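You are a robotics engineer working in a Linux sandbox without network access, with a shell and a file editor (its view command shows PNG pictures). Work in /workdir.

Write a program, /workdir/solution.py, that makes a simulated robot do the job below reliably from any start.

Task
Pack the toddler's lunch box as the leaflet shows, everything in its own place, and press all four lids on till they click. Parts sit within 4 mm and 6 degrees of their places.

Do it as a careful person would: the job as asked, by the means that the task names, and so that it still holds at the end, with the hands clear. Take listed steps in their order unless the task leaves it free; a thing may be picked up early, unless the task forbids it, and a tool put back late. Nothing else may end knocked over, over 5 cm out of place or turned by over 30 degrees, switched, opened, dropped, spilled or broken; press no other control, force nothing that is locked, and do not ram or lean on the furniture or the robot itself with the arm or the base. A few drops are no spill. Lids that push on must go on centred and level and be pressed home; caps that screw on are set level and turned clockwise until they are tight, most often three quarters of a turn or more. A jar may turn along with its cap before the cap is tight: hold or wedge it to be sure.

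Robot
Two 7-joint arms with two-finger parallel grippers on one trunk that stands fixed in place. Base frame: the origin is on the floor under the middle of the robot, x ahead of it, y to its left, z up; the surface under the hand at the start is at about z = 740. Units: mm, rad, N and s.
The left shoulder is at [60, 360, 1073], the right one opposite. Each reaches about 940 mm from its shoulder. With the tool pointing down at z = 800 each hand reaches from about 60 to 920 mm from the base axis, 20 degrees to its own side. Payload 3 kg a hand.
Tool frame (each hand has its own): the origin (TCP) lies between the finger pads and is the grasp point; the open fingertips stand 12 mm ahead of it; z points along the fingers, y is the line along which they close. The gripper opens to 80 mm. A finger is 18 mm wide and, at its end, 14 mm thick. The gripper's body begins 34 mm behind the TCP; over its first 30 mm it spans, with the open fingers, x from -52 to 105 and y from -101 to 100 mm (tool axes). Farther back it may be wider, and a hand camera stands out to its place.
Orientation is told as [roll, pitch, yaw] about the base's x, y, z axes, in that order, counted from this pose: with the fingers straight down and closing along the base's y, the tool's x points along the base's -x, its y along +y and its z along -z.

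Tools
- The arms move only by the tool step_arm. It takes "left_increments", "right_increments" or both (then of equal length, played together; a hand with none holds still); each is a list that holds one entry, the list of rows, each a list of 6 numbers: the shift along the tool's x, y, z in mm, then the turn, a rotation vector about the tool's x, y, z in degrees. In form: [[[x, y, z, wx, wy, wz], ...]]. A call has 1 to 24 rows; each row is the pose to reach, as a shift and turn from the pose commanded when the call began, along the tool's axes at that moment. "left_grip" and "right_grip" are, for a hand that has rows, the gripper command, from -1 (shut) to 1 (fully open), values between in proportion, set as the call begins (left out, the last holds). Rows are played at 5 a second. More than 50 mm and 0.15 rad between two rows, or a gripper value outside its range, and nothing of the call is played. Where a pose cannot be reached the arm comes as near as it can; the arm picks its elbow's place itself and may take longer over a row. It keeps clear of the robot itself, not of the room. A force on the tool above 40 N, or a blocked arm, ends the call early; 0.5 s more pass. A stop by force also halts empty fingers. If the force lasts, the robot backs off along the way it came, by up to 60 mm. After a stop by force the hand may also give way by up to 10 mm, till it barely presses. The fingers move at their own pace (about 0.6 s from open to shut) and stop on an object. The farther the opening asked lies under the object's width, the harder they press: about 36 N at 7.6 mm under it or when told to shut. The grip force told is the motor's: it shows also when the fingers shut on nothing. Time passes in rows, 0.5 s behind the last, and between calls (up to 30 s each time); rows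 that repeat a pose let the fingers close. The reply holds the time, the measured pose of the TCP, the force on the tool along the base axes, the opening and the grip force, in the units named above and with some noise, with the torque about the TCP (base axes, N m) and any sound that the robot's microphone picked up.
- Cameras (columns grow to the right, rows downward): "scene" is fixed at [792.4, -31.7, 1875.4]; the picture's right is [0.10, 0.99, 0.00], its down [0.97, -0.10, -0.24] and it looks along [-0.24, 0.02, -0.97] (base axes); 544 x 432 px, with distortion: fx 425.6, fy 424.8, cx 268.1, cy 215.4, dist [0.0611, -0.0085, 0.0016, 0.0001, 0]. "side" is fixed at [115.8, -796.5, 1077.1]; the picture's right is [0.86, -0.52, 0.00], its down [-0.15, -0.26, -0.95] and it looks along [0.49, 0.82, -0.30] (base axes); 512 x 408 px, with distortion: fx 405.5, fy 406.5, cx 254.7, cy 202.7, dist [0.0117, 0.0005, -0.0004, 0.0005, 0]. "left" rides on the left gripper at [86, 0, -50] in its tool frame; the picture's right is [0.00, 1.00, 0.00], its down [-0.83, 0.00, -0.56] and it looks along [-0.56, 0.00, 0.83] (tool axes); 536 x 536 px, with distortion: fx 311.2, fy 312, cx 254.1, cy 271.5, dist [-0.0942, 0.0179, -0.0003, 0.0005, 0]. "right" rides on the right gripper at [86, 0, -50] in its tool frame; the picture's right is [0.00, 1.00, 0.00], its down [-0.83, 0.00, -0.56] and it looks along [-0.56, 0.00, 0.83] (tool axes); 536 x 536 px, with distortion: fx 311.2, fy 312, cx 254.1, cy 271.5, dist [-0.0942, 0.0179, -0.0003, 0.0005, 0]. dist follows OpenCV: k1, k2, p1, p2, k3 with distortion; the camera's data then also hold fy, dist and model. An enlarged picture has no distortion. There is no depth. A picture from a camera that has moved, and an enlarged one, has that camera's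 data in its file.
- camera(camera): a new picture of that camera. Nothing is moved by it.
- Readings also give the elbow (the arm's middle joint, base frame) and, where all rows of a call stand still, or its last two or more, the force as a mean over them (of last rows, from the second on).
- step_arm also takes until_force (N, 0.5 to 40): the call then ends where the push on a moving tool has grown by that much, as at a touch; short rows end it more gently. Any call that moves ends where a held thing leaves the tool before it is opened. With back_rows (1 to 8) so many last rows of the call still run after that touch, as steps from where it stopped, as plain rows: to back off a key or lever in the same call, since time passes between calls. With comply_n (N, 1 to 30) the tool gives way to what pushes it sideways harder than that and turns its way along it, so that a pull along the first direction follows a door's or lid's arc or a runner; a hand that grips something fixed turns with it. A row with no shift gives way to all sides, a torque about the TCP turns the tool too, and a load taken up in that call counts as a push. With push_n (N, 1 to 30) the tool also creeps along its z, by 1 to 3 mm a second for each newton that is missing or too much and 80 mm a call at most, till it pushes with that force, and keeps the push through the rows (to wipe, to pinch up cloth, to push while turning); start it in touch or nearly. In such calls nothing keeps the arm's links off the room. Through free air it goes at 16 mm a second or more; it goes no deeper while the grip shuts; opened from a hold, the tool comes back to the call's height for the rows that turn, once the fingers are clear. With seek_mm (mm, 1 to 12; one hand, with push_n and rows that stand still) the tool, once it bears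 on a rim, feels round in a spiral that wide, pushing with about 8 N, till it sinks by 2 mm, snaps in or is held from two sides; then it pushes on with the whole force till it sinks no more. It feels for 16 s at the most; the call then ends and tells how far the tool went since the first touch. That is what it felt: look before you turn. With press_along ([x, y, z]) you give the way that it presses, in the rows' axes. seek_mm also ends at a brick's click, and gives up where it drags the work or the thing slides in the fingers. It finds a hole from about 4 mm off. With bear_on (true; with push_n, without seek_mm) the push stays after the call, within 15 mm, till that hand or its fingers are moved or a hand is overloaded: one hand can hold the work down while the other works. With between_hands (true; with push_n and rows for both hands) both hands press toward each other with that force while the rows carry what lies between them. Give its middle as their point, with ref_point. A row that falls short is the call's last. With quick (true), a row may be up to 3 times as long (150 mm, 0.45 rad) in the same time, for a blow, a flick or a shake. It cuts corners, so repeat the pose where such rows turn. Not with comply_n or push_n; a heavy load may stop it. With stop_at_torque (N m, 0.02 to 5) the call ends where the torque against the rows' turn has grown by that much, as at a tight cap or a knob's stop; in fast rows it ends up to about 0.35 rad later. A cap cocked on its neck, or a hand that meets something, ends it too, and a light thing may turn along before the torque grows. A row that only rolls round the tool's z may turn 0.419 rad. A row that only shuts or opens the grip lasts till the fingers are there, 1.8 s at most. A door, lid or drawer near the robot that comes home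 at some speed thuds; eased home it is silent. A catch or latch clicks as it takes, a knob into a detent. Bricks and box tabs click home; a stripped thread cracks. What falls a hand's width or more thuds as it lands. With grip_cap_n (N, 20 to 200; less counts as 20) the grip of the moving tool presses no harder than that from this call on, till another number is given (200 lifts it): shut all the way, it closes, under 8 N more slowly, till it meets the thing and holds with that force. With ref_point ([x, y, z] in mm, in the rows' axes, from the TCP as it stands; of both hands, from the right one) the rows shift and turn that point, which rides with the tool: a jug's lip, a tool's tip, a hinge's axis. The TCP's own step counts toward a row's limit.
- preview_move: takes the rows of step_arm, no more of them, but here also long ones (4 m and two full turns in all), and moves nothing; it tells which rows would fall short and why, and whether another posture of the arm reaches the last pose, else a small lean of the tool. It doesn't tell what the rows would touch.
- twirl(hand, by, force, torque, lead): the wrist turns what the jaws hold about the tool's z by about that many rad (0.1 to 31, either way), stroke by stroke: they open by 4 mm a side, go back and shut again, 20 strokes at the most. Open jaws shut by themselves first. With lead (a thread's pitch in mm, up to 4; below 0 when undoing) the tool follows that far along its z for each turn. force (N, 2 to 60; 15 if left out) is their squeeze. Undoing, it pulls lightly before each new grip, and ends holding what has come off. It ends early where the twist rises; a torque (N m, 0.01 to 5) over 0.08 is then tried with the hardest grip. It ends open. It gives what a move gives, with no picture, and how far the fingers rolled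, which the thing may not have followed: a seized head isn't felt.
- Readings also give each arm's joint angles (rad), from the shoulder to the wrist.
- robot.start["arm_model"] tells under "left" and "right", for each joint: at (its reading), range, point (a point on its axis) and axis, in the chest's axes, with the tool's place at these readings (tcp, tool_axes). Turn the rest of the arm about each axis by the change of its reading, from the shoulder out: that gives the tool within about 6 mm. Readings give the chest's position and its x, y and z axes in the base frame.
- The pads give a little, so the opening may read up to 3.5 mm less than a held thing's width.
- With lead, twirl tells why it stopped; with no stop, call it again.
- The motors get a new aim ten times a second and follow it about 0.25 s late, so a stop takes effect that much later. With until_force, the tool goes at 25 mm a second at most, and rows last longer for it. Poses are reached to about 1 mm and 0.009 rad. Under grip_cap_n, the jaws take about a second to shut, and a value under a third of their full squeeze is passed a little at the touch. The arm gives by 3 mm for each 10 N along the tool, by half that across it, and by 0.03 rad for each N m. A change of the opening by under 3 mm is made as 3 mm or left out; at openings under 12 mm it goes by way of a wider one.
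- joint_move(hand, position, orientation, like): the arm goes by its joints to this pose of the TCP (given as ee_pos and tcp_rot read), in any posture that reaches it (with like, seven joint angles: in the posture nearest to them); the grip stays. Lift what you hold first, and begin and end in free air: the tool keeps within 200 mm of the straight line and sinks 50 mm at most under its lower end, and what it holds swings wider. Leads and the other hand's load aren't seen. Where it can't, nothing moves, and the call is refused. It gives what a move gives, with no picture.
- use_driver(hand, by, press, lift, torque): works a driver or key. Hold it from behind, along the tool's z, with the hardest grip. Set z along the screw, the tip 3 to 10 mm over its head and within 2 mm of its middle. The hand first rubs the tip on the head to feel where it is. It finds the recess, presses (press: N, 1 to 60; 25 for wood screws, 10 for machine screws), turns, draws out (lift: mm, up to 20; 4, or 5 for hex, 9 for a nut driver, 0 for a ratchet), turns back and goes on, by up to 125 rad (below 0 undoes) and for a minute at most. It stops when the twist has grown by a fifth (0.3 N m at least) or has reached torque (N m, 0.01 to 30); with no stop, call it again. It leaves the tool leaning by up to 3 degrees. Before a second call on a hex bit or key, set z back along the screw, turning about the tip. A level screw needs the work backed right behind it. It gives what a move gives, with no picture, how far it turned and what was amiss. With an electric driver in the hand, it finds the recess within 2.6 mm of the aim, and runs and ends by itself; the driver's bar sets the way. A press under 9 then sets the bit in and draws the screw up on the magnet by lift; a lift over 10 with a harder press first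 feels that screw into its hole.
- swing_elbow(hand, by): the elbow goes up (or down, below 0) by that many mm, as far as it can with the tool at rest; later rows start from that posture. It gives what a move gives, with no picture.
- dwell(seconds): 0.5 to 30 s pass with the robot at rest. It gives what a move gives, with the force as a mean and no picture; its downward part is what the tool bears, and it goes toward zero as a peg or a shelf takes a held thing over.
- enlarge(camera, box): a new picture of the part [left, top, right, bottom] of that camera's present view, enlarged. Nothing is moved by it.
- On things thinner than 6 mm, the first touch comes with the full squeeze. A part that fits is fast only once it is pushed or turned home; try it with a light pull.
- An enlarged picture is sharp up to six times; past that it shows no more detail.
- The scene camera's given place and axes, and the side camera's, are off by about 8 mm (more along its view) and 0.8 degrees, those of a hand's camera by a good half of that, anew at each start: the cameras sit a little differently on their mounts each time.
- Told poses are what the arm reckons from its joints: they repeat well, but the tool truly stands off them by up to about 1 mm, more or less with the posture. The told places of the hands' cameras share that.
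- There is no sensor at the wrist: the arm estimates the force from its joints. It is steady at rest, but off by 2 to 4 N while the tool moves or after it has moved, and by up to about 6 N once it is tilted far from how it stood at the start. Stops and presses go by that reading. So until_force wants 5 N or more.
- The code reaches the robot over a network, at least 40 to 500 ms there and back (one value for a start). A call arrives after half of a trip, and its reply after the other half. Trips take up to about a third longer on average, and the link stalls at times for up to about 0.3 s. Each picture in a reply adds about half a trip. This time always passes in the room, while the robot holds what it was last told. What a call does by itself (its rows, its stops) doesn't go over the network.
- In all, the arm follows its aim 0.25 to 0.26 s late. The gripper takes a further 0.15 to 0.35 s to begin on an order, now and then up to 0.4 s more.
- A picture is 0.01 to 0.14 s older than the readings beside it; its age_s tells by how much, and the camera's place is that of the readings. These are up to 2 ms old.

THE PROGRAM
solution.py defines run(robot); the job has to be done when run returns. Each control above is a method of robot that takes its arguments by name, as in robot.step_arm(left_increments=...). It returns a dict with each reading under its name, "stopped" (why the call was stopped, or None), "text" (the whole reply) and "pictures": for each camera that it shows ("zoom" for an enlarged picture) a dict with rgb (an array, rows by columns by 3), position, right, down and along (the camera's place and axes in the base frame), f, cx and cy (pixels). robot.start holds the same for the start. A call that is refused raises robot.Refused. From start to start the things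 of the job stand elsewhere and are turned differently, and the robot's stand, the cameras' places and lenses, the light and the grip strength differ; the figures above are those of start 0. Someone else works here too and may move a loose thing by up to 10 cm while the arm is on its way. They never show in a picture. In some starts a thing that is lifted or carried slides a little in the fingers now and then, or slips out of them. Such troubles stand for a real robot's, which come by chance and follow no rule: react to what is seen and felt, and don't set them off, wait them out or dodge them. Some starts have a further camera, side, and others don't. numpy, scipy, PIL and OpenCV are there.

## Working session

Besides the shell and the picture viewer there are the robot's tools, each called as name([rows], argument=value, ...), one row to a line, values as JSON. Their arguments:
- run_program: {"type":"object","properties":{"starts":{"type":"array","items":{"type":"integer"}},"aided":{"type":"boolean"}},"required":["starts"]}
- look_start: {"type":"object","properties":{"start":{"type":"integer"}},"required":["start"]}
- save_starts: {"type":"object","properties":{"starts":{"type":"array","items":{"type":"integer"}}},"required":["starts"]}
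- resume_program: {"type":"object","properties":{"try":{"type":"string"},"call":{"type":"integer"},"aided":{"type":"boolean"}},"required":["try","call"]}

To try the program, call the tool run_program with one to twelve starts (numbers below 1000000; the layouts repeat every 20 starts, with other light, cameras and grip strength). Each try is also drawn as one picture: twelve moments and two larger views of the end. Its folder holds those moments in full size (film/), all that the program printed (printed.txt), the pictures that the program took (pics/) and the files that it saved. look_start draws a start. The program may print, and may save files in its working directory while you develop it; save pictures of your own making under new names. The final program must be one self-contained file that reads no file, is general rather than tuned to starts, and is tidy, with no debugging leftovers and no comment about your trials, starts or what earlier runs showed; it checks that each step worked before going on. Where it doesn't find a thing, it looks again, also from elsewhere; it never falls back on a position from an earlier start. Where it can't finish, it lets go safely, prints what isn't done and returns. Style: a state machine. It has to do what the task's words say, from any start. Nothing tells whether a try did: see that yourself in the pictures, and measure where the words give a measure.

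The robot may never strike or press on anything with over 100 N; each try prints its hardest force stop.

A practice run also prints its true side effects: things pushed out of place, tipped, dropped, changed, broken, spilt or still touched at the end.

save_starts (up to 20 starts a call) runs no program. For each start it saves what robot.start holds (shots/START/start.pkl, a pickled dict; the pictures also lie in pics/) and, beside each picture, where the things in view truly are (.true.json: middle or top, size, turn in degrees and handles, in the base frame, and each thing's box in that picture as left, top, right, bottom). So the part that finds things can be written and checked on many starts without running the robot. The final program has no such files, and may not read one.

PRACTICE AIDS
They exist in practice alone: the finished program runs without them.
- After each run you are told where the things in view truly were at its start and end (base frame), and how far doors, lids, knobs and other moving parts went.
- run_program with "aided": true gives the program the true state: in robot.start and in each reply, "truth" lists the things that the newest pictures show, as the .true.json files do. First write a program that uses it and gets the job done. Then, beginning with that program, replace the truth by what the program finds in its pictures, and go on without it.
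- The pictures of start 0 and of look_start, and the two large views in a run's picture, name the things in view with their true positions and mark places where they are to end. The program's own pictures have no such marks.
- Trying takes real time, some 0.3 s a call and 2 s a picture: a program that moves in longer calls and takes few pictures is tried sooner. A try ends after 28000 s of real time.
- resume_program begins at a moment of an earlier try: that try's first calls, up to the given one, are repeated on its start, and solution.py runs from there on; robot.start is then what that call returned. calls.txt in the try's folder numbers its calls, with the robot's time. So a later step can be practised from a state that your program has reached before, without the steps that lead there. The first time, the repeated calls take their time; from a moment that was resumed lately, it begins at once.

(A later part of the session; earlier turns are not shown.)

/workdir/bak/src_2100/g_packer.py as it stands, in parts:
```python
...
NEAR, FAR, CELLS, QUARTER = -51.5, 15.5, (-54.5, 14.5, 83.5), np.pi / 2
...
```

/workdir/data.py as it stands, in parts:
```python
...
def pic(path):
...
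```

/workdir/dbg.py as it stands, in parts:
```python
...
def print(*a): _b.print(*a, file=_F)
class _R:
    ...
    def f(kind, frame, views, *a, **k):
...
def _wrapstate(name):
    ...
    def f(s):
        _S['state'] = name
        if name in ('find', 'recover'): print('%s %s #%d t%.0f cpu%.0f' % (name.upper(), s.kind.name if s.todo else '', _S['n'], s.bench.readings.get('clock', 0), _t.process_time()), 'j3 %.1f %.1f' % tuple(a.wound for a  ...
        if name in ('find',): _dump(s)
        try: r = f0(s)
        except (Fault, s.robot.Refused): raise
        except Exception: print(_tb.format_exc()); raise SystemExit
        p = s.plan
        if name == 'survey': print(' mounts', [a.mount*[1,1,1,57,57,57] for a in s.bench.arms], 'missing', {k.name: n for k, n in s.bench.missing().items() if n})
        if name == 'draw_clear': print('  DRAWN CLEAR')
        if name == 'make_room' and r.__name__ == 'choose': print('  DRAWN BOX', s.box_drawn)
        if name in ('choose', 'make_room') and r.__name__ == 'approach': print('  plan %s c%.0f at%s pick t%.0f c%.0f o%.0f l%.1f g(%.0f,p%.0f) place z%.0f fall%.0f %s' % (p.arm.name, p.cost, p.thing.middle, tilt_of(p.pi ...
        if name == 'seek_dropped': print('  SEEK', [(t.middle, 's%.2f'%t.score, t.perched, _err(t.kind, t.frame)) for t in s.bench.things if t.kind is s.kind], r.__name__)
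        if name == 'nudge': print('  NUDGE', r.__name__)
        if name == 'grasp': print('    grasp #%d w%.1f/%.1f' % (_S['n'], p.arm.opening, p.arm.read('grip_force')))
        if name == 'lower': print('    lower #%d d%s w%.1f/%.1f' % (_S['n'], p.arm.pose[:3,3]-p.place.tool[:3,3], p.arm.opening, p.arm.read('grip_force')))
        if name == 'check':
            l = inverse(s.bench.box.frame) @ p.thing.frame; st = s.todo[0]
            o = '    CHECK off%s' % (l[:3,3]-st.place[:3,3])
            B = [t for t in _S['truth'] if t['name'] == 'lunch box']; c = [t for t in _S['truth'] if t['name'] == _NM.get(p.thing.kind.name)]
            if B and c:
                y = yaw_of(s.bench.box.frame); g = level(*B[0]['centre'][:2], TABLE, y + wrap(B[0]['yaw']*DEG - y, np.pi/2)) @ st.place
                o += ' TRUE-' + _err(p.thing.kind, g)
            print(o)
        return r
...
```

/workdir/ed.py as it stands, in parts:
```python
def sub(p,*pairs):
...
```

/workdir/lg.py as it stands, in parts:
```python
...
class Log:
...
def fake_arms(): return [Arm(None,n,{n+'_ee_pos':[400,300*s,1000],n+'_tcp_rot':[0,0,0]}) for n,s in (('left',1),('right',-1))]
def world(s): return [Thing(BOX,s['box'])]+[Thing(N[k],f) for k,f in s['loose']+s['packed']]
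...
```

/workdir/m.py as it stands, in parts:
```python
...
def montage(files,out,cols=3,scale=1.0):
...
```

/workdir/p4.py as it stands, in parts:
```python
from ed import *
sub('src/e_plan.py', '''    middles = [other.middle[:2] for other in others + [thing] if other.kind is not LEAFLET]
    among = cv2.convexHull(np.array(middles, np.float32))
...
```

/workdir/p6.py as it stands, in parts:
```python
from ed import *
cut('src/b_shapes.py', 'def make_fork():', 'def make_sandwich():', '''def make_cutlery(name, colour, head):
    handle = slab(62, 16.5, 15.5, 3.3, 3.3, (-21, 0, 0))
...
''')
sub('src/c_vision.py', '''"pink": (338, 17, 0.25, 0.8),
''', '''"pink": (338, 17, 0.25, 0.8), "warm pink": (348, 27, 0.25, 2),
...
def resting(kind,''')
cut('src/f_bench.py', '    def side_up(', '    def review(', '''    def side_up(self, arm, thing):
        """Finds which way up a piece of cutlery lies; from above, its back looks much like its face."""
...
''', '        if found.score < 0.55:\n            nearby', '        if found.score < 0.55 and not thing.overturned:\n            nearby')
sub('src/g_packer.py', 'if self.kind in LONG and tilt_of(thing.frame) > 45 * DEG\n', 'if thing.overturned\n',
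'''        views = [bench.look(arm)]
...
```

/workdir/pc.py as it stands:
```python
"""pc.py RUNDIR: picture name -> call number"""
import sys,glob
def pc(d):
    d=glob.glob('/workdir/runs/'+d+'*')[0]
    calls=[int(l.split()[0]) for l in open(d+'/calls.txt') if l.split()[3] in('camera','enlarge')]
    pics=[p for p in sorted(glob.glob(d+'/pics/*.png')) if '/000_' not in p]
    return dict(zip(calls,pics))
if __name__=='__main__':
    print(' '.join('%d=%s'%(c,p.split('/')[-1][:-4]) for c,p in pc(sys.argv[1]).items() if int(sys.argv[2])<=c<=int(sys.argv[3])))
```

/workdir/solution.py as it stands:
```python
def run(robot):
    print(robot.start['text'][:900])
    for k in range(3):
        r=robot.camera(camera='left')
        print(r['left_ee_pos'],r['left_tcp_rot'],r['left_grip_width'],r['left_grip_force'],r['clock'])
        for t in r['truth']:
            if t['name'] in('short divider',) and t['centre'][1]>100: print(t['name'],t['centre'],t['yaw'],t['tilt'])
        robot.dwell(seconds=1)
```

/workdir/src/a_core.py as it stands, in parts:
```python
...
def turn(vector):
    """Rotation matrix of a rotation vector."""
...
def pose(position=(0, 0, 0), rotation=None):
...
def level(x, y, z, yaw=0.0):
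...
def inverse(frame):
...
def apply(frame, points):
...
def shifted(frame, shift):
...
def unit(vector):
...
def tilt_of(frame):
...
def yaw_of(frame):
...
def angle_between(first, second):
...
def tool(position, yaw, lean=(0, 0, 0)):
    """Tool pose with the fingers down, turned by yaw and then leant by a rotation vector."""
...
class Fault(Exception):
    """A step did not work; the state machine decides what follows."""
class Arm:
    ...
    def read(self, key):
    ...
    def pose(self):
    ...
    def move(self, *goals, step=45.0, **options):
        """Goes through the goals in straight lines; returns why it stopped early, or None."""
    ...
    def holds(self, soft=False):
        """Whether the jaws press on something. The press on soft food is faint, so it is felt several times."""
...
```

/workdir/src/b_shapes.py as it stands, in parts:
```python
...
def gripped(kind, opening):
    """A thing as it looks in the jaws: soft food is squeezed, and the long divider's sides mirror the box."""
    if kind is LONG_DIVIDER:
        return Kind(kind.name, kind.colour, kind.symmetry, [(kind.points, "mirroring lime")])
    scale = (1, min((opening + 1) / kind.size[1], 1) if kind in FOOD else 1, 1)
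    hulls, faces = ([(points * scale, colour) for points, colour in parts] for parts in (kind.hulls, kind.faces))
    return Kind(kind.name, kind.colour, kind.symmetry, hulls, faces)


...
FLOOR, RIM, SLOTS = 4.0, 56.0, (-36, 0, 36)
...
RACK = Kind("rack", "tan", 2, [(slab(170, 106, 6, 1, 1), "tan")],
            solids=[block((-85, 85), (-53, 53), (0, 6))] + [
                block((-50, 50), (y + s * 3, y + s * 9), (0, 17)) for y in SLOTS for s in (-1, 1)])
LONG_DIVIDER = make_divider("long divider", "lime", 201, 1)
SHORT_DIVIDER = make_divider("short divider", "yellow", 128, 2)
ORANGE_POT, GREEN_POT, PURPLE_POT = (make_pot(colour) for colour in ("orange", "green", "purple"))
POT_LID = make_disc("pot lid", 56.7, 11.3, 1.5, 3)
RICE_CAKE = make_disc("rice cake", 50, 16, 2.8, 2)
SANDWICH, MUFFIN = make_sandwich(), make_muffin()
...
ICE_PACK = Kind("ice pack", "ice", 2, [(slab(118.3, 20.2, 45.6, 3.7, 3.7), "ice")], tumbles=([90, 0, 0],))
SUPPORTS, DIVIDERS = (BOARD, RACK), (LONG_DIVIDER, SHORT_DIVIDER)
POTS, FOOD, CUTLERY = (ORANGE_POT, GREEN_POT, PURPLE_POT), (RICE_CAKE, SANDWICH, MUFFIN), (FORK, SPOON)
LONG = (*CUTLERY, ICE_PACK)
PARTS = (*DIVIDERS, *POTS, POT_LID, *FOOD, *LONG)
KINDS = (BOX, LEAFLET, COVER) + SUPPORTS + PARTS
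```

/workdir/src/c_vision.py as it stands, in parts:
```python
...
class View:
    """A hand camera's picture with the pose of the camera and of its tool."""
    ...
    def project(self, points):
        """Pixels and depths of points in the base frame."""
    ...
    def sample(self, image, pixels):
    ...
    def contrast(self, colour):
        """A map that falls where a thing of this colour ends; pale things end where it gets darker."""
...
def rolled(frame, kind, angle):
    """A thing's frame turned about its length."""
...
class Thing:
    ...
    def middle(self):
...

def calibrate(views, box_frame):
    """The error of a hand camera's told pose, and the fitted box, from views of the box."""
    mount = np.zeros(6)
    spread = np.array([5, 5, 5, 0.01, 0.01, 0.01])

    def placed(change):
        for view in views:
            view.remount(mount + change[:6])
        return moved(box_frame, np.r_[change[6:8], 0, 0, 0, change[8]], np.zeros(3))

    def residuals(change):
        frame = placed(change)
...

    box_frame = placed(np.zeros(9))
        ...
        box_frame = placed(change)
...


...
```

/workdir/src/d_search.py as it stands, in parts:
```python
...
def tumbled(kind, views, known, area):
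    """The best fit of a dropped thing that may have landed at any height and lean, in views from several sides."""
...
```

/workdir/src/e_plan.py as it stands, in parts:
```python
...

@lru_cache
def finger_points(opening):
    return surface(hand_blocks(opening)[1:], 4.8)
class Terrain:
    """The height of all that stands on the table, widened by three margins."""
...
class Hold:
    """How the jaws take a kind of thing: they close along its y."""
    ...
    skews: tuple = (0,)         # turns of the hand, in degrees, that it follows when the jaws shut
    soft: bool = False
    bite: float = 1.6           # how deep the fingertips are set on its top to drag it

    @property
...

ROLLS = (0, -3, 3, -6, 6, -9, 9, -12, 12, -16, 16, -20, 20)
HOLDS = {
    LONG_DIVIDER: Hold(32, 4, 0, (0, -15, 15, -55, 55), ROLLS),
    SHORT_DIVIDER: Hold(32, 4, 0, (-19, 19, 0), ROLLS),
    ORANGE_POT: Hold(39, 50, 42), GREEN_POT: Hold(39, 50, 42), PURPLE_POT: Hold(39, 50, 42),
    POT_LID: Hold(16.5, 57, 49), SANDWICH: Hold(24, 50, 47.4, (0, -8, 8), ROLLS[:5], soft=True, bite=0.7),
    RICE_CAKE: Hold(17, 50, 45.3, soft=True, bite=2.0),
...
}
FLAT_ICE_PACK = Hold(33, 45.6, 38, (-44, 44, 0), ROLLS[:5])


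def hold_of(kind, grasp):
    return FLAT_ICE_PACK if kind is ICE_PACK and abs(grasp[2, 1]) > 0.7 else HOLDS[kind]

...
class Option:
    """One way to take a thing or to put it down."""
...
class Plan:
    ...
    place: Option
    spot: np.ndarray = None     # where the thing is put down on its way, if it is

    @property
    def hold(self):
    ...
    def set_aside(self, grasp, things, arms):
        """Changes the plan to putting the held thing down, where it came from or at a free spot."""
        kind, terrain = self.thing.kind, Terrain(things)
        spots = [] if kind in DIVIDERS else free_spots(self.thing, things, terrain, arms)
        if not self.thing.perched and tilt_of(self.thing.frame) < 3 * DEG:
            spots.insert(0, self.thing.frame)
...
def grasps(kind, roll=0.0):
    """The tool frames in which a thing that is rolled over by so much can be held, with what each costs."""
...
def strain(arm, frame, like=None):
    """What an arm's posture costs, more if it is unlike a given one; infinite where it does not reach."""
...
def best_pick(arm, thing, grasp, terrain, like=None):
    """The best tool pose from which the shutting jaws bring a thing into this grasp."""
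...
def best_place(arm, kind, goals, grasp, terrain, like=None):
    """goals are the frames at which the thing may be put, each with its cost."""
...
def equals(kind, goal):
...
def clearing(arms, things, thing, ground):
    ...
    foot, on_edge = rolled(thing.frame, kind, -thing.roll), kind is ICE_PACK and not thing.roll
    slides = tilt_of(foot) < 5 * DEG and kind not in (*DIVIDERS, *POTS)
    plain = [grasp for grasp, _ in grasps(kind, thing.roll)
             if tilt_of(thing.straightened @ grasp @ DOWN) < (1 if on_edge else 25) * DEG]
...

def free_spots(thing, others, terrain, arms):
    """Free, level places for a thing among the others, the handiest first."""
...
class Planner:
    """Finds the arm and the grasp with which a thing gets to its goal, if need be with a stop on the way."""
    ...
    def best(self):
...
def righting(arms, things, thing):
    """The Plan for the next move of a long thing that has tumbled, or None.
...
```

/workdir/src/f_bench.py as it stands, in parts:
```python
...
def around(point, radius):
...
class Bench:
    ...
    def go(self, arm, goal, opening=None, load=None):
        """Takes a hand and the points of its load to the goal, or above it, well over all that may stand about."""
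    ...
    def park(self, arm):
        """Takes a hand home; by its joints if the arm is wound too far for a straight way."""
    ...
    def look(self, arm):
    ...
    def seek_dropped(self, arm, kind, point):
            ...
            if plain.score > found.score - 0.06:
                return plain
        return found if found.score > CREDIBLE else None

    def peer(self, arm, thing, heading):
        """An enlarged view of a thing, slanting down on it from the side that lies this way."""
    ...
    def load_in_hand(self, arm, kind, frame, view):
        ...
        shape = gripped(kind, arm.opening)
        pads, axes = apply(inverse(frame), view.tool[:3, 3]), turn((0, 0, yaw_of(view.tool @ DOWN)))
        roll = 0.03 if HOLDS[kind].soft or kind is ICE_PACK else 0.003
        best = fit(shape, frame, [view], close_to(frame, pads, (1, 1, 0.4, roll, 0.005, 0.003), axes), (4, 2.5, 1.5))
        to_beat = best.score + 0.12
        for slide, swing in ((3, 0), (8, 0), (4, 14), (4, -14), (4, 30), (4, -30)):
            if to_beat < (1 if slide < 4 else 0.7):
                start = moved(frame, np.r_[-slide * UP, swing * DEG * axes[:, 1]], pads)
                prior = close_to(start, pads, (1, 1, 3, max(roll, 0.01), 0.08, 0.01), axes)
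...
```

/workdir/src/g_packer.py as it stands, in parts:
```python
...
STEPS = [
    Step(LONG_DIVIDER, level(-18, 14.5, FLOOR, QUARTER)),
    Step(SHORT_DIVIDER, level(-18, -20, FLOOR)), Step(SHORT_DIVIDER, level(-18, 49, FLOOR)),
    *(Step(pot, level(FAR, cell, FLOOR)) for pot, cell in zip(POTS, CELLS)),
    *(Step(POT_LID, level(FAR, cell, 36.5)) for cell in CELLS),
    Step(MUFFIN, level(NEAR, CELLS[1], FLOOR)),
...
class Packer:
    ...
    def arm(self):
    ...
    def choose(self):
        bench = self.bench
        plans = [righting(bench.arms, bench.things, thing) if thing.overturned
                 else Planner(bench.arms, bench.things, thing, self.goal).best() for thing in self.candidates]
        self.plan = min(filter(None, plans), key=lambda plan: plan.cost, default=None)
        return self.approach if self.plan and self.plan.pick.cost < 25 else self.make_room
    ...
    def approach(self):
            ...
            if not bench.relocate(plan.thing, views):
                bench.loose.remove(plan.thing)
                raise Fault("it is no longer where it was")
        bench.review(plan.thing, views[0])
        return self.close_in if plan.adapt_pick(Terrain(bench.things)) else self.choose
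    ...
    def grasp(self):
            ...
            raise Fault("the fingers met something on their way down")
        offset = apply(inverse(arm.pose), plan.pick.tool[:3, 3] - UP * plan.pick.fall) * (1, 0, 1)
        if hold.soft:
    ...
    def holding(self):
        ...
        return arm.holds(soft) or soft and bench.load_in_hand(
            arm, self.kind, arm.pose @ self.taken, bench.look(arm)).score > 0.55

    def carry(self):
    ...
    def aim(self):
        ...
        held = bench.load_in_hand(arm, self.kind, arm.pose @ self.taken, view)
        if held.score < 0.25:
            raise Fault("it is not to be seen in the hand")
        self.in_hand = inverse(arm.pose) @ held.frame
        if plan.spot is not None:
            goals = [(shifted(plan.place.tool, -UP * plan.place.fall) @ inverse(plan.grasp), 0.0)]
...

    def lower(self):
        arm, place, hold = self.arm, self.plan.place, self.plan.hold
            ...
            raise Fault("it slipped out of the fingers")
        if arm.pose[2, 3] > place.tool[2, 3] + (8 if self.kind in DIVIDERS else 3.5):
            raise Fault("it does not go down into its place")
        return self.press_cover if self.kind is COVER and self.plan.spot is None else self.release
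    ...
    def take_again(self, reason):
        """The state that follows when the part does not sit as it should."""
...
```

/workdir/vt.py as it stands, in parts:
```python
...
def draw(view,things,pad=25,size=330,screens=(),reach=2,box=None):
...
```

```bash
cd /workdir; cat > e8.py <<'E'
from ed import *
sub('src/b_shapes.py',
'''    """A thing as it looks in the jaws: soft food is squeezed, and the long divider's sides mirror the box."""
''','''    """A thing as it looks in the jaws.

    Soft food is squeezed, a rice cake's top merges with its side, and the long divider's sides mirror the box.
    """
''',
'''kind.symmetry, hulls, faces)
''','''kind.symmetry, hulls, [] if kind is RICE_CAKE else faces)
''',
'''LONG = (*CUTLERY, ICE_PACK)
PARTS = (*DIVIDERS, *POTS, POT_LID, *FOOD, *LONG)
''','''LONG = (*DIVIDERS, *CUTLERY, ICE_PACK)
PARTS = (*LONG, *POTS, POT_LID, *FOOD)
''',
'''ORANGE_POT, GREEN_POT, PURPLE_POT = (''','''NOTCHES = {LONG_DIVIDER: [(x, 0, z) for x in (-34.5, 34.5) for z in range(22, 35, 2)],
           SHORT_DIVIDER: [(0, 0, z) for z in range(2, 15, 2)]}
ORANGE_POT, GREEN_POT, PURPLE_POT = (''')
sub('src/c_vision.py',
'''def calibrate(views, box_frame):''','''def notched(divider, views):
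    """A fallen divider's frame the right way round: its outline is much the same both ways, but not its notches."""
    kind = divider.kind

    def filled(frame):
        return sum(view.sample(view.contrast(kind.colour), view.project(apply(frame, NOTCHES[kind]))[0][None]).sum()
                   for view in views)

    return min((divider.frame, rolled(divider.frame, kind, np.pi)), key=filled)


def calibrate(views, box_frame):''')
sub('src/e_plan.py',
'''    soft: bool = False
''','''    soft: bool = False
    thin: bool = False          # whether the fingertips have to feel for what it lies on
''',
'Hold(32, 4, 0, (0, -15','Hold(26, 4, 0, (0, -15','Hold(32, 4, 0, (-19','Hold(26, 4, 0, (-19',
'''FLAT_ICE_PACK = Hold(33, 45.6, 38, (-44, 44, 0), ROLLS[:5])
''','''FLAT_HOLDS = {
    ICE_PACK: Hold(33, 45.6, 38, (-44, 44, 0), ROLLS[:5]),
    LONG_DIVIDER: Hold(29.8, 36, 29, (-85, 85), thin=True), SHORT_DIVIDER: Hold(29.8, 36, 29, (-52, 52), thin=True),
}
''',
'''FLAT_ICE_PACK if kind is ICE_PACK and abs''','''FLAT_HOLDS[kind] if kind in FLAT_HOLDS and abs''',
'''    spot: np.ndarray = None     # where the thing is put down on its way, if it is
''','''    spot: np.ndarray = None     # where the thing is put down or handed over on its way, if it is
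    onward: "Plan" = None       # of the hand that takes it over
''',
'''        spots = [] if kind in DIVIDERS else free_spots(self.thing, things, terrain, arms)
''','''        spots = free_slots(things) if kind in DIVIDERS else free_spots(self.thing, things, terrain, arms)
''',
'''kind not in (*DIVIDERS, *POTS)
''','''kind not in POTS and (kind not in DIVIDERS or thing.roll)
''',
'''def free_spots(thing, others''','''def free_slots(things):
    """The empty places for a divider in the rack."""
    slots = [rack.frame @ level(0, y, RACK.size[2]) for rack in things if rack.kind is RACK for y in SLOTS]
    return [slot for slot in slots if all(thing.kind is RACK or gap(thing.frame, slot) > 20 for thing in things)]


def free_spots(thing, others''',
'''@lru_cache
def skin(kind):''','''def passing(arms, things, thing, goal):
    """The Plan for a divider that lies flat, or None.

    One hand lifts it by its edges at one end and holds it aslant for the other, which takes it by its faces.
    The hands keep a hand's thickness apart, with their cameras facing away from each other.
    """
    kind, plans = thing.kind, []
    terrain, without = Terrain(things), Terrain([other for other in things if other is not thing])
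    for (giver, taker), (edges, _) in product((arms, arms[::-1]), grasps(kind, thing.roll)):
        end = np.sign(edges[0, 3])
        if end * edges[0, 0] > 0 and end * edges[0, 2] < 0.01:
            faces = level(edges[0, 3] - 94 * end, 0, HOLDS[kind].height, np.pi * (end < 0)) @ DOWN
            pick, place = best_pick(giver, thing, edges, terrain), best_place(taker, kind, equals(kind, goal), faces, without)
            onward = Plan(place.cost, taker, thing, faces, pick, place)
            for x, z, lean in product((540, 620), (1000, 1060), (-50, -40, 40, 50)) if place.fall < 1 else ():
                meeting = pose((x, 0, z), turn((0, lean * DEG, 0)) @ turn((0, 0, end * giver.side * QUARTER)))
                offer = Option(strain(giver, meeting @ edges) + strain(taker, meeting @ faces), meeting @ edges)
                plans.append(Plan(giver.handicap + pick.cost + offer.cost + place.cost, giver, thing, edges, pick, offer,
                                  meeting, onward))
    return min((plan for plan in plans if plan.cost < np.inf), key=lambda plan: plan.cost, default=None)


@lru_cache
def skin(kind):''')
sub('src/f_bench.py',
'''                return plain
''','''                return plain
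        if kind in DIVIDERS and found.overturned:
            found.frame = notched(found, views)
''',
'''        pads, axes = apply(inverse(frame), view.tool[:3, 3]), turn((0, 0, yaw_of(view.tool @ DOWN)))
''','''        pads, jaws = apply(inverse(frame), view.tool[:3, 3]), view.tool[:3, 1]
        ahead = unit(np.cross(jaws, UP))
        axes = np.c_[ahead, jaws, np.cross(ahead, jaws)]
''',
'best.score + 0.12','best.score + (0.2 if kind is RICE_CAKE else 0.12)',
'np.r_[-slide * UP, swing * DEG * axes[:, 1]]','np.r_[-slide * axes[:, 2], swing * DEG * jaws]')
sub('src/g_packer.py',
'''        plans = [righting(bench.arms, bench.things, thing) if thing.overturned
                 else Planner(bench.arms, bench.things, thing, self.goal).best() for thing in self.candidates]
''','''        plans = [Planner(bench.arms, bench.things, thing, self.goal).best() if not thing.overturned
                 else passing(bench.arms, bench.things, thing, self.goal) if self.kind in DIVIDERS
                 else righting(bench.arms, bench.things, thing) for thing in self.candidates]
''',
'''                bench.loose.remove(plan.thing)
                raise Fault("it is no longer where it was")
''','''                return self.take_again("it is no longer where it was")
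''',
'''        offset = apply(inverse(arm.pose), plan.pick''','''        if hold.thin:
            arm.move(shifted(plan.pick.tool, -UP * 4.5), step=1, until_force=5)
        offset = apply(inverse(arm.pose), plan.pick''',
'''bench.look(arm)).score > 0.55
''','''bench.look(arm)).score > (0.7 if self.kind is RICE_CAKE else 0.55)
''',
'''        if held.score < 0.25:
            raise Fault("it is not to be seen in the hand")
        self.in_hand = inverse(arm.pose) @ held.frame
''','''        if held.score < 0.25 and plan.spot is None:
            raise Fault("it is not to be seen in the hand")
        self.in_hand = inverse(arm.pose) @ held.frame if held.score > 0.25 else self.taken
        if plan.onward:
            return self.hand_over
        if (self.kind in (RICE_CAKE, SANDWICH) and plan.spot is None and self.faults < 2
                and angle_between(self.in_hand, self.taken) > 8 * DEG):     # askew, it would shift the piece beneath
            self.faults += 1
            plan.set_aside(inverse(self.in_hand), bench.things, bench.arms)
            return self.carry
''',
'''    def lower(self):''','''    def hand_over(self):
        """The other hand takes the part by its faces, and the first one draws back."""
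        bench, giver, onward = self.bench, self.arm, self.plan.onward
        taker, grip = onward.arm, giver.pose @ self.in_hand @ onward.grasp
        back, aside = pose((0, 0, -45)), pose((70, 0, -45))
        bench.go(taker, grip @ aside, 30)
        if not taker.move(grip @ back, grip, step=8, until_force=8):
            taker.grip(0)
        taken = taker.holds()
        leaving = giver if taken else taker
        if taken:
            self.plan, self.taken, self.in_hand = onward, inverse(onward.grasp), inverse(onward.grasp)
        leaving.grip(56)
        leaving.move(leaving.pose @ back, leaving.pose @ aside, step=12)
        bench.park(leaving)
        if not taken:
            raise Fault("the other hand did not get hold of it")
        return self.carry

    def lower(self):''',
'''        if arm.pose[2, 3] > place.tool[2, 3] + (8 if self.kind in DIVIDERS else 3.5):
''','''        slack = 3.5 if self.kind not in DIVIDERS else 22 if self.plan.spot is None else 8
        if arm.pose[2, 3] > place.tool[2, 3] + slack and (self.plan.spot is None or self.faults < 4):
''')
E
python e8.py; python - <<'E'
s=open('/workdir/dbg.py').read()
s=s.replace("        if name == 'nudge':","        if name == 'hand_over': print('  HANDED', p.arm.name, p.arm.pose[:3,3], 'w%.1f/%.1f' % (p.arm.opening, p.arm.read('grip_force')))\n        if name == 'nudge':")
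open('/workdir/dbg.py','w').write(s)
E
./build.sh; cat > z7.py <<'E'
from lg import *
from pc import pc
ims=[]
for d,c,true in (('start205',(92,94,96),(743,222,758)),('start207',(94,96,98),(780,253,754))):
    L=Log('047_'+d); P=pc('045_'+d); m,b=L.cal['left']; z=L.snaps[sorted(L.snaps)[2]]; W=world(z); W=[t for t in W if not(t.kind is SHORT_DIVIDER and t.middle[1]>150)]
    V=[]
    for n in c:
        p=pic(P[n]); ax=np.array([p['right'],p['down'],p['along']]).T; cam=pose((86,0,-50),np.array([[0,1,0],[-.83,0,-.56],[-.56,0,.83]]).T)
        V.append(View(p,pose(p['position'],ax)@inverse(cam),80,m,b))
    t0=time.time(); f=tumbled(SHORT_DIVIDER,V,W,around(np.array(true)+0.,174)); f.frame=notched(f,V); print(f.score,f.middle,f.frame[2,:3].round(2).tolist(),f.roll,f.overturned,time.time()-t0)
    for v in V:
        im=draw(v,[f]); ims.append(im)
    print([[ (v.sample(v.contrast('yellow'), v.project(apply(fr, NOTCHES[f.kind]))[0][None]).sum()) for v in V] for fr in (f.frame,rolled(f.frame,f.kind,np.pi))])
    goal=z['box']@STEPS[2].place; t0=time.time(); p=passing(fake_arms(),W+[f],f,goal); print(time.time()-t0)
    if p: print(p.cost,p.arm.name,p.grasp[:3,3],tilt_of(p.pick.tool@DOWN)/DEG,p.pick.cost,p.pick.fall,p.place.cost,p.spot[:3,3],tilt_of(p.spot)/DEG,p.onward.cost)
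montage(ims,'a.png',3)
E
python z7.py
```

```text
2216 solution.py
0.9914163090128756 [741.3 222.3 758. ] [-0.01, 1.0, 0.07] 1.5707963267948966 True 2.284700632095337
[[np.float32(0.047370806), np.float32(0.0), np.float32(0.0)], [np.float32(7.0), np.float32(7.0), np.float32(7.0)]]
0.21928834915161133
32.94797758389869 left [52.  11.8 18. ] 4.298342710102804 3.790665007914947 0 27.496442179876354 [ 540.    0. 1060.] 40.00000000000001 1.6608703961073943
0.9417064971918983 [778.5 254.2 754.4] [-0.17, 0.98, -0.08] 1.5707963267948966 True 2.9997105598449707
[[np.float32(2.8176491), np.float32(2.5881195), np.float32(0.55482215)], [np.float32(7.0), np.float32(7.0), np.float32(7.0)]]
0.22619867324829102
33.489772033781456 left [-52.9  12.1  18. ] 5.17544757060158 4.384556363814365 0 27.519606112296863 [ 540.    0. 1000.] 40.00000000000001 1.5856095576702298
```

View /workdir/a.png

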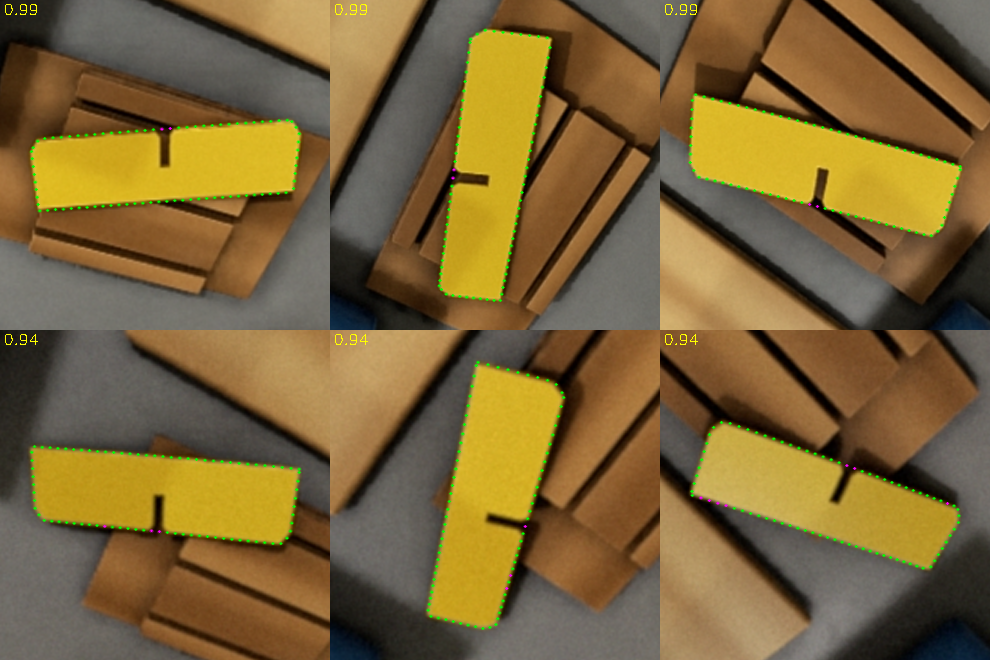

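```bash
cd /workdir; ls; wc -l src/*; cat build.sh; cat dbg.py
```

```text
a.png
b.png
bak
board.png
build.sh
c.png
col.py
collect.py
cover.png
cut.pkl
cut2.pkl
data.py
dbg.py
dbg.txt
devlib.py
e1.py
e2.py
e3.py
e4.py
e5.py
e6.py
e7.py
e8.py
ed.py
ev.py
geo.py
gs.py
hk1.txt
hk2.txt
hk3.txt
hook.txt
hook_dent.txt
inhand.pkl
lay.pkl
leaf.png
leaf.py
leafref.png
lg.py
m.py
mc1.pkl
mc2.pkl
meas.py
meas2.py
p1.py
p2.py
p3.py
p4.py
p5.py
p6.py
pc.py
pics
rep.py
runs
sh.py
shots
shp.py
shp2.py
solution.py
src
st.py
start0
t1.py
t10.py
t2.py
t3.py
t4.py
t5.py
t6.py
t7.py
t8.py
t9.py
tr.py
u1.py
u2.py
u3.py
u4.py
u5.py
u6.py
u7.py
u8.py
u9.py
v1.py
v2.py
v3.py
v4.py
v5.py
v6.py
v7.py
v8.py
v9.py
vt.py
w1.py
w10.py
w11.py
w12.py
w2.py
w3.py
w4.py
w5.py
w6.py
w7.py
w8.py
w9.py
world20.pkl
world21.pkl
world22.pkl
world23.pkl
world24.pkl
world25.pkl
world26.pkl
world27.pkl
world28.pkl
world29.pkl
world31.pkl
world34.pkl
world38.pkl
x1.py
x2.py
x2_0.txt
x2_1.txt
x3.py
x4.py
x5.py
x6.py
x6a.txt
x6b.txt
x7.py
y1.py
y2.py
y3.py
y4.py
y5.py
y6.py
y6a.txt
y6b.txt
y7.py
z1.py
z2.py
z3.py
z4.pkl
z4.py
z5.py
z6.py
z7.py
   251 src/a_core.py
   159 src/b_shapes.py
   369 src/c_vision.py
   157 src/d_search.py
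   464 src/e_plan.py
   239 src/f_bench.py
   469 src/g_packer.py
  2108 total
#!/bin/bash
# build.sh [final | resume RUNDIR CALL]
cd /workdir
cat src/*.py > solution.py
if [ "$1" != final ]; then
  if [ "$1" = resume ]; then python -c "
import pickle;z=pickle.load(open('runs/$2/log.pkl','rb'))['snaps'];print('RESUME=(%r,%d)'%(pickle.dumps(z[$3]).hex(),$3))" >> solution.py; fi
  cat dbg.py >> solution.py
fi
python -c "import runpy;runpy.run_path('solution.py')" && wc -l solution.py


# ---- development hooks (not part of the final program)
import time as _t, pickle as _pk, traceback as _tb
np.set_printoptions(precision=1, suppress=True, linewidth=200)
_S = dict(n=0, views=[], fits=[], truth=[], depth=0, P=None)
_NM = {'long divider':'long divider','short divider':'short divider','purple pot':'purple snack pot','green pot':'green snack pot','orange pot':'orange snack pot',
 'sandwich':'sandwich square','rice cake':'rice cake','muffin':'mini muffin','ice pack':'ice pack','spoon':'chunky spoon','fork':'chunky fork','pot lid':'snack pot lid','lunch box':'lunch box'}
import builtins as _b
_F = open('dbg.txt', 'w', buffering=1)
def print(*a): _b.print(*a, file=_F)
class _R:
    def __init__(s, r): s._r = r; s.start = r.start; s.Refused = r.Refused
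    def __getattr__(s, k):
        f = getattr(s._r, k)
        def g(**a):
            _S['n'] += 1
            try: r = f(**a)
            except Exception as e: print('   !!', k, e); raise
            if 'truth' in r and k in ('camera', 'enlarge'): _S['truth'] = r['truth']
            if k == 'enlarge': _S.setdefault('zooms', {})[_S['n']] = r['pictures']['zoom']
            if k == 'joint_move': print('     #%d unwind' % _S['n'])
            if k == 'step_arm':
                h = 'left' if 'left_increments' in a else 'right'
                ex = [l[:150] for l in r['text'].split('\n') if not l.startswith(('left_', 'right_', 'chest', 'clock', 'stop', 'truth')) and 'joints allow' not in l and l.strip()]
                if r['stopped'] or ex or 'push_n' in a:
                    print('     #%d %s %s F%s w%.1f/%.1f %s %s' % (_S['n'], h[0], np.array(r[h+'_ee_pos']), np.array(r[h+'_ft_force']), r[h+'_grip_width'], r[h+'_grip_force'], (r['stopped'] or '')[11:75], ex or ''))
            return r
        return g
def _err(kind, frame):
    c = [t for t in _S['truth'] if t['name'] == _NM.get(kind.name)]
    if not c: return ''
    m = apply(frame, kind.middle); t = min(c, key=lambda t: np.linalg.norm(m - t['centre']))
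    y = wrap(yaw_of(frame) - t['yaw']*DEG, np.pi/(2 if kind in (SANDWICH, BOX) else 1))/DEG if kind.symmetry else 0
    if kind is POT_LID and np.linalg.norm(m - t['centre']) > 30: return ''
    return 'err%s y%.1f t%.0f/%d' % (m - t['centre'], y, tilt_of(frame)/DEG, t['tilt'])
_look = Bench.look; View.n = -1
def _lk(s, arm):
    v = _look(s, arm); v.n = _S['n']
    _S['views'].append(dict(n=v.n, arm=arm.name, tool=v.tool, opening=arm.opening, mount=arm.mount, balance=arm.balance, truth=_S['truth'], state=_S.get('state'), kind=_S['P'].kind.name if _S['P'].todo else None,
        in_hand=_S['P'].in_hand, things=[(t.kind.name, t.frame.copy(), t in s.packed) for t in s.things]))
    return v
Bench.look = _lk
import sys as _sys
def _wrapfit(name):
    f0 = globals()[name]
    def f(kind, frame, views, *a, **k):
        who = _sys._getframe(1).f_code.co_name
        r = f0(kind, frame, views, *a, **k)
        if who == '<genexpr>' or who == '<listcomp>': who = _sys._getframe(2).f_code.co_name
        if who not in ('settle', 'search', 'review', 'tumbled') or who == 'review' and r.score < .25 and r.seen > 50:
            _S['fits'].append((who, kind.name, frame, r.frame, r.score, [v.n for v in views]))
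            print('    %s %s v%s s%.2f n%d d%s a%.1f %s' % (who, kind.name, views[-1].n, r.score, r.seen, r.middle - apply(frame, kind.middle), angle_between(r.frame, frame)/DEG, _err(kind, r.frame)))
        return r
    globals()[name] = f
_wrapfit('fit'); _wrapfit('settle')
_sn = snugness
def snugness(t, v, s):
    r = _sn(t, v, s); print('  SIDE %s roll %.0f %.2f+%.2f=%.2f %s' % (t.kind.name, t.roll/DEG, t.score, r, t.score + r, _err(t.kind, t.frame)[-8:])); return r
def _wrapstate(name):
    f0 = getattr(Packer, name)
    def f(s):
        _S['state'] = name
        if name in ('find', 'recover'): print('%s %s #%d t%.0f cpu%.0f' % (name.upper(), s.kind.name if s.todo else '', _S['n'], s.bench.readings.get('clock', 0), _t.process_time()), 'j3 %.1f %.1f' % tuple(a.wound for a in s.bench.arms))
        if name in ('find',): _dump(s)
        try: r = f0(s)
        except (Fault, s.robot.Refused): raise
        except Exception: print(_tb.format_exc()); raise SystemExit
        p = s.plan
        if name == 'survey': print(' mounts', [a.mount*[1,1,1,57,57,57] for a in s.bench.arms], 'missing', {k.name: n for k, n in s.bench.missing().items() if n})
        if name == 'draw_clear': print('  DRAWN CLEAR')
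        if name == 'make_room' and r.__name__ == 'choose': print('  DRAWN BOX', s.box_drawn)
        if name in ('choose', 'make_room') and r.__name__ == 'approach': print('  plan %s c%.0f at%s pick t%.0f c%.0f o%.0f l%.1f g(%.0f,p%.0f) place z%.0f fall%.0f %s' % (p.arm.name, p.cost, p.thing.middle, tilt_of(p.pick.tool@DOWN)/DEG, p.pick.cost, p.pick.opening, p.pick.fall, p.grasp[0,3], tilt_of(p.grasp@DOWN)/DEG, p.place.tool[2,3], p.place.fall, '' if p.spot is None else 'VIA %s' % p.spot[:3,3]))
        if name == 'seek_dropped': print('  SEEK', [(t.middle, 's%.2f'%t.score, t.perched, _err(t.kind, t.frame)) for t in s.bench.things if t.kind is s.kind], r.__name__)
        if name == 'hand_over': print('  HANDED', p.arm.name, p.arm.pose[:3,3], 'w%.1f/%.1f' % (p.arm.opening, p.arm.read('grip_force')))
        if name == 'nudge': print('  NUDGE', r.__name__)
        if name == 'grasp': print('    grasp #%d w%.1f/%.1f' % (_S['n'], p.arm.opening, p.arm.read('grip_force')))
        if name == 'lower': print('    lower #%d d%s w%.1f/%.1f' % (_S['n'], p.arm.pose[:3,3]-p.place.tool[:3,3], p.arm.opening, p.arm.read('grip_force')))
        if name == 'check':
            l = inverse(s.bench.box.frame) @ p.thing.frame; st = s.todo[0]
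            o = '    CHECK off%s' % (l[:3,3]-st.place[:3,3])
            B = [t for t in _S['truth'] if t['name'] == 'lunch box']; c = [t for t in _S['truth'] if t['name'] == _NM.get(p.thing.kind.name)]
            if B and c:
                y = yaw_of(s.bench.box.frame); g = level(*B[0]['centre'][:2], TABLE, y + wrap(B[0]['yaw']*DEG - y, np.pi/2)) @ st.place
                o += ' TRUE-' + _err(p.thing.kind, g)
            print(o)
        return r
    f.__name__ = name
    setattr(Packer, name, f)
for _n in [n for n, v in vars(Packer).items() if callable(v) and n[0] != '_' and n != 'run' and v.__code__.co_argcount == 1 and n not in ('placed', 'touch_top', 'holding')]: _wrapstate(_n)
def _dump(s):
    b = s.bench
    _S.setdefault('snaps', {})[_S['n']] = dict(todo=len(s.todo), box=b.box.frame.copy(), loose=[(t.kind.name, t.frame.copy()) for t in b.loose], packed=[(t.kind.name, t.frame.copy()) for t in b.packed], arms=[(a.mount, a.balance) for a in b.arms])
def run(robot):
    P = _S['P'] = Packer(_R(robot))
    try:
        if 'RESUME' in globals():
            N = {k.name: k for k in KINDS}; d, n = RESUME; z = _pk.loads(bytes.fromhex(d)); b = P.bench; _S['n'] = n
            P.todo = P.todo[-z['todo']:]; b.box = Thing(BOX, z['box']); b.loose = [Thing(N[k], f) for k, f in z['loose']]; b.packed = [Thing(N[k], f) for k, f in z['packed']]
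            for a, (m, bl) in zip(b.arms, z['arms']): a.mount, a.balance = m, bl
            P.find_box = P.find; b.ground = cv2.convexHull(np.vstack([t.footprint for t in b.things]))
            if 'HOOK' in globals(): exec(HOOK, dict(globals(), P=P, b=b))
        if 'ONLY' in globals(): P.todo = P.todo[:ONLY]
        if 'PRE' in globals(): exec(PRE, dict(globals(), P=P, b=P.bench))
        P.run()
    except BaseException: print(_tb.format_exc()[-300:])
    print('END #%d t%.0f cpu%.0f' % (_S['n'], P.bench.readings.get('clock', 0), _t.process_time()))
    _pk.dump(dict(left=len(P.todo), views=_S['views'], fits=_S['fits'], snaps=_S.get('snaps'), zooms=_S.get('zooms')), open('log.pkl', 'wb'))
```

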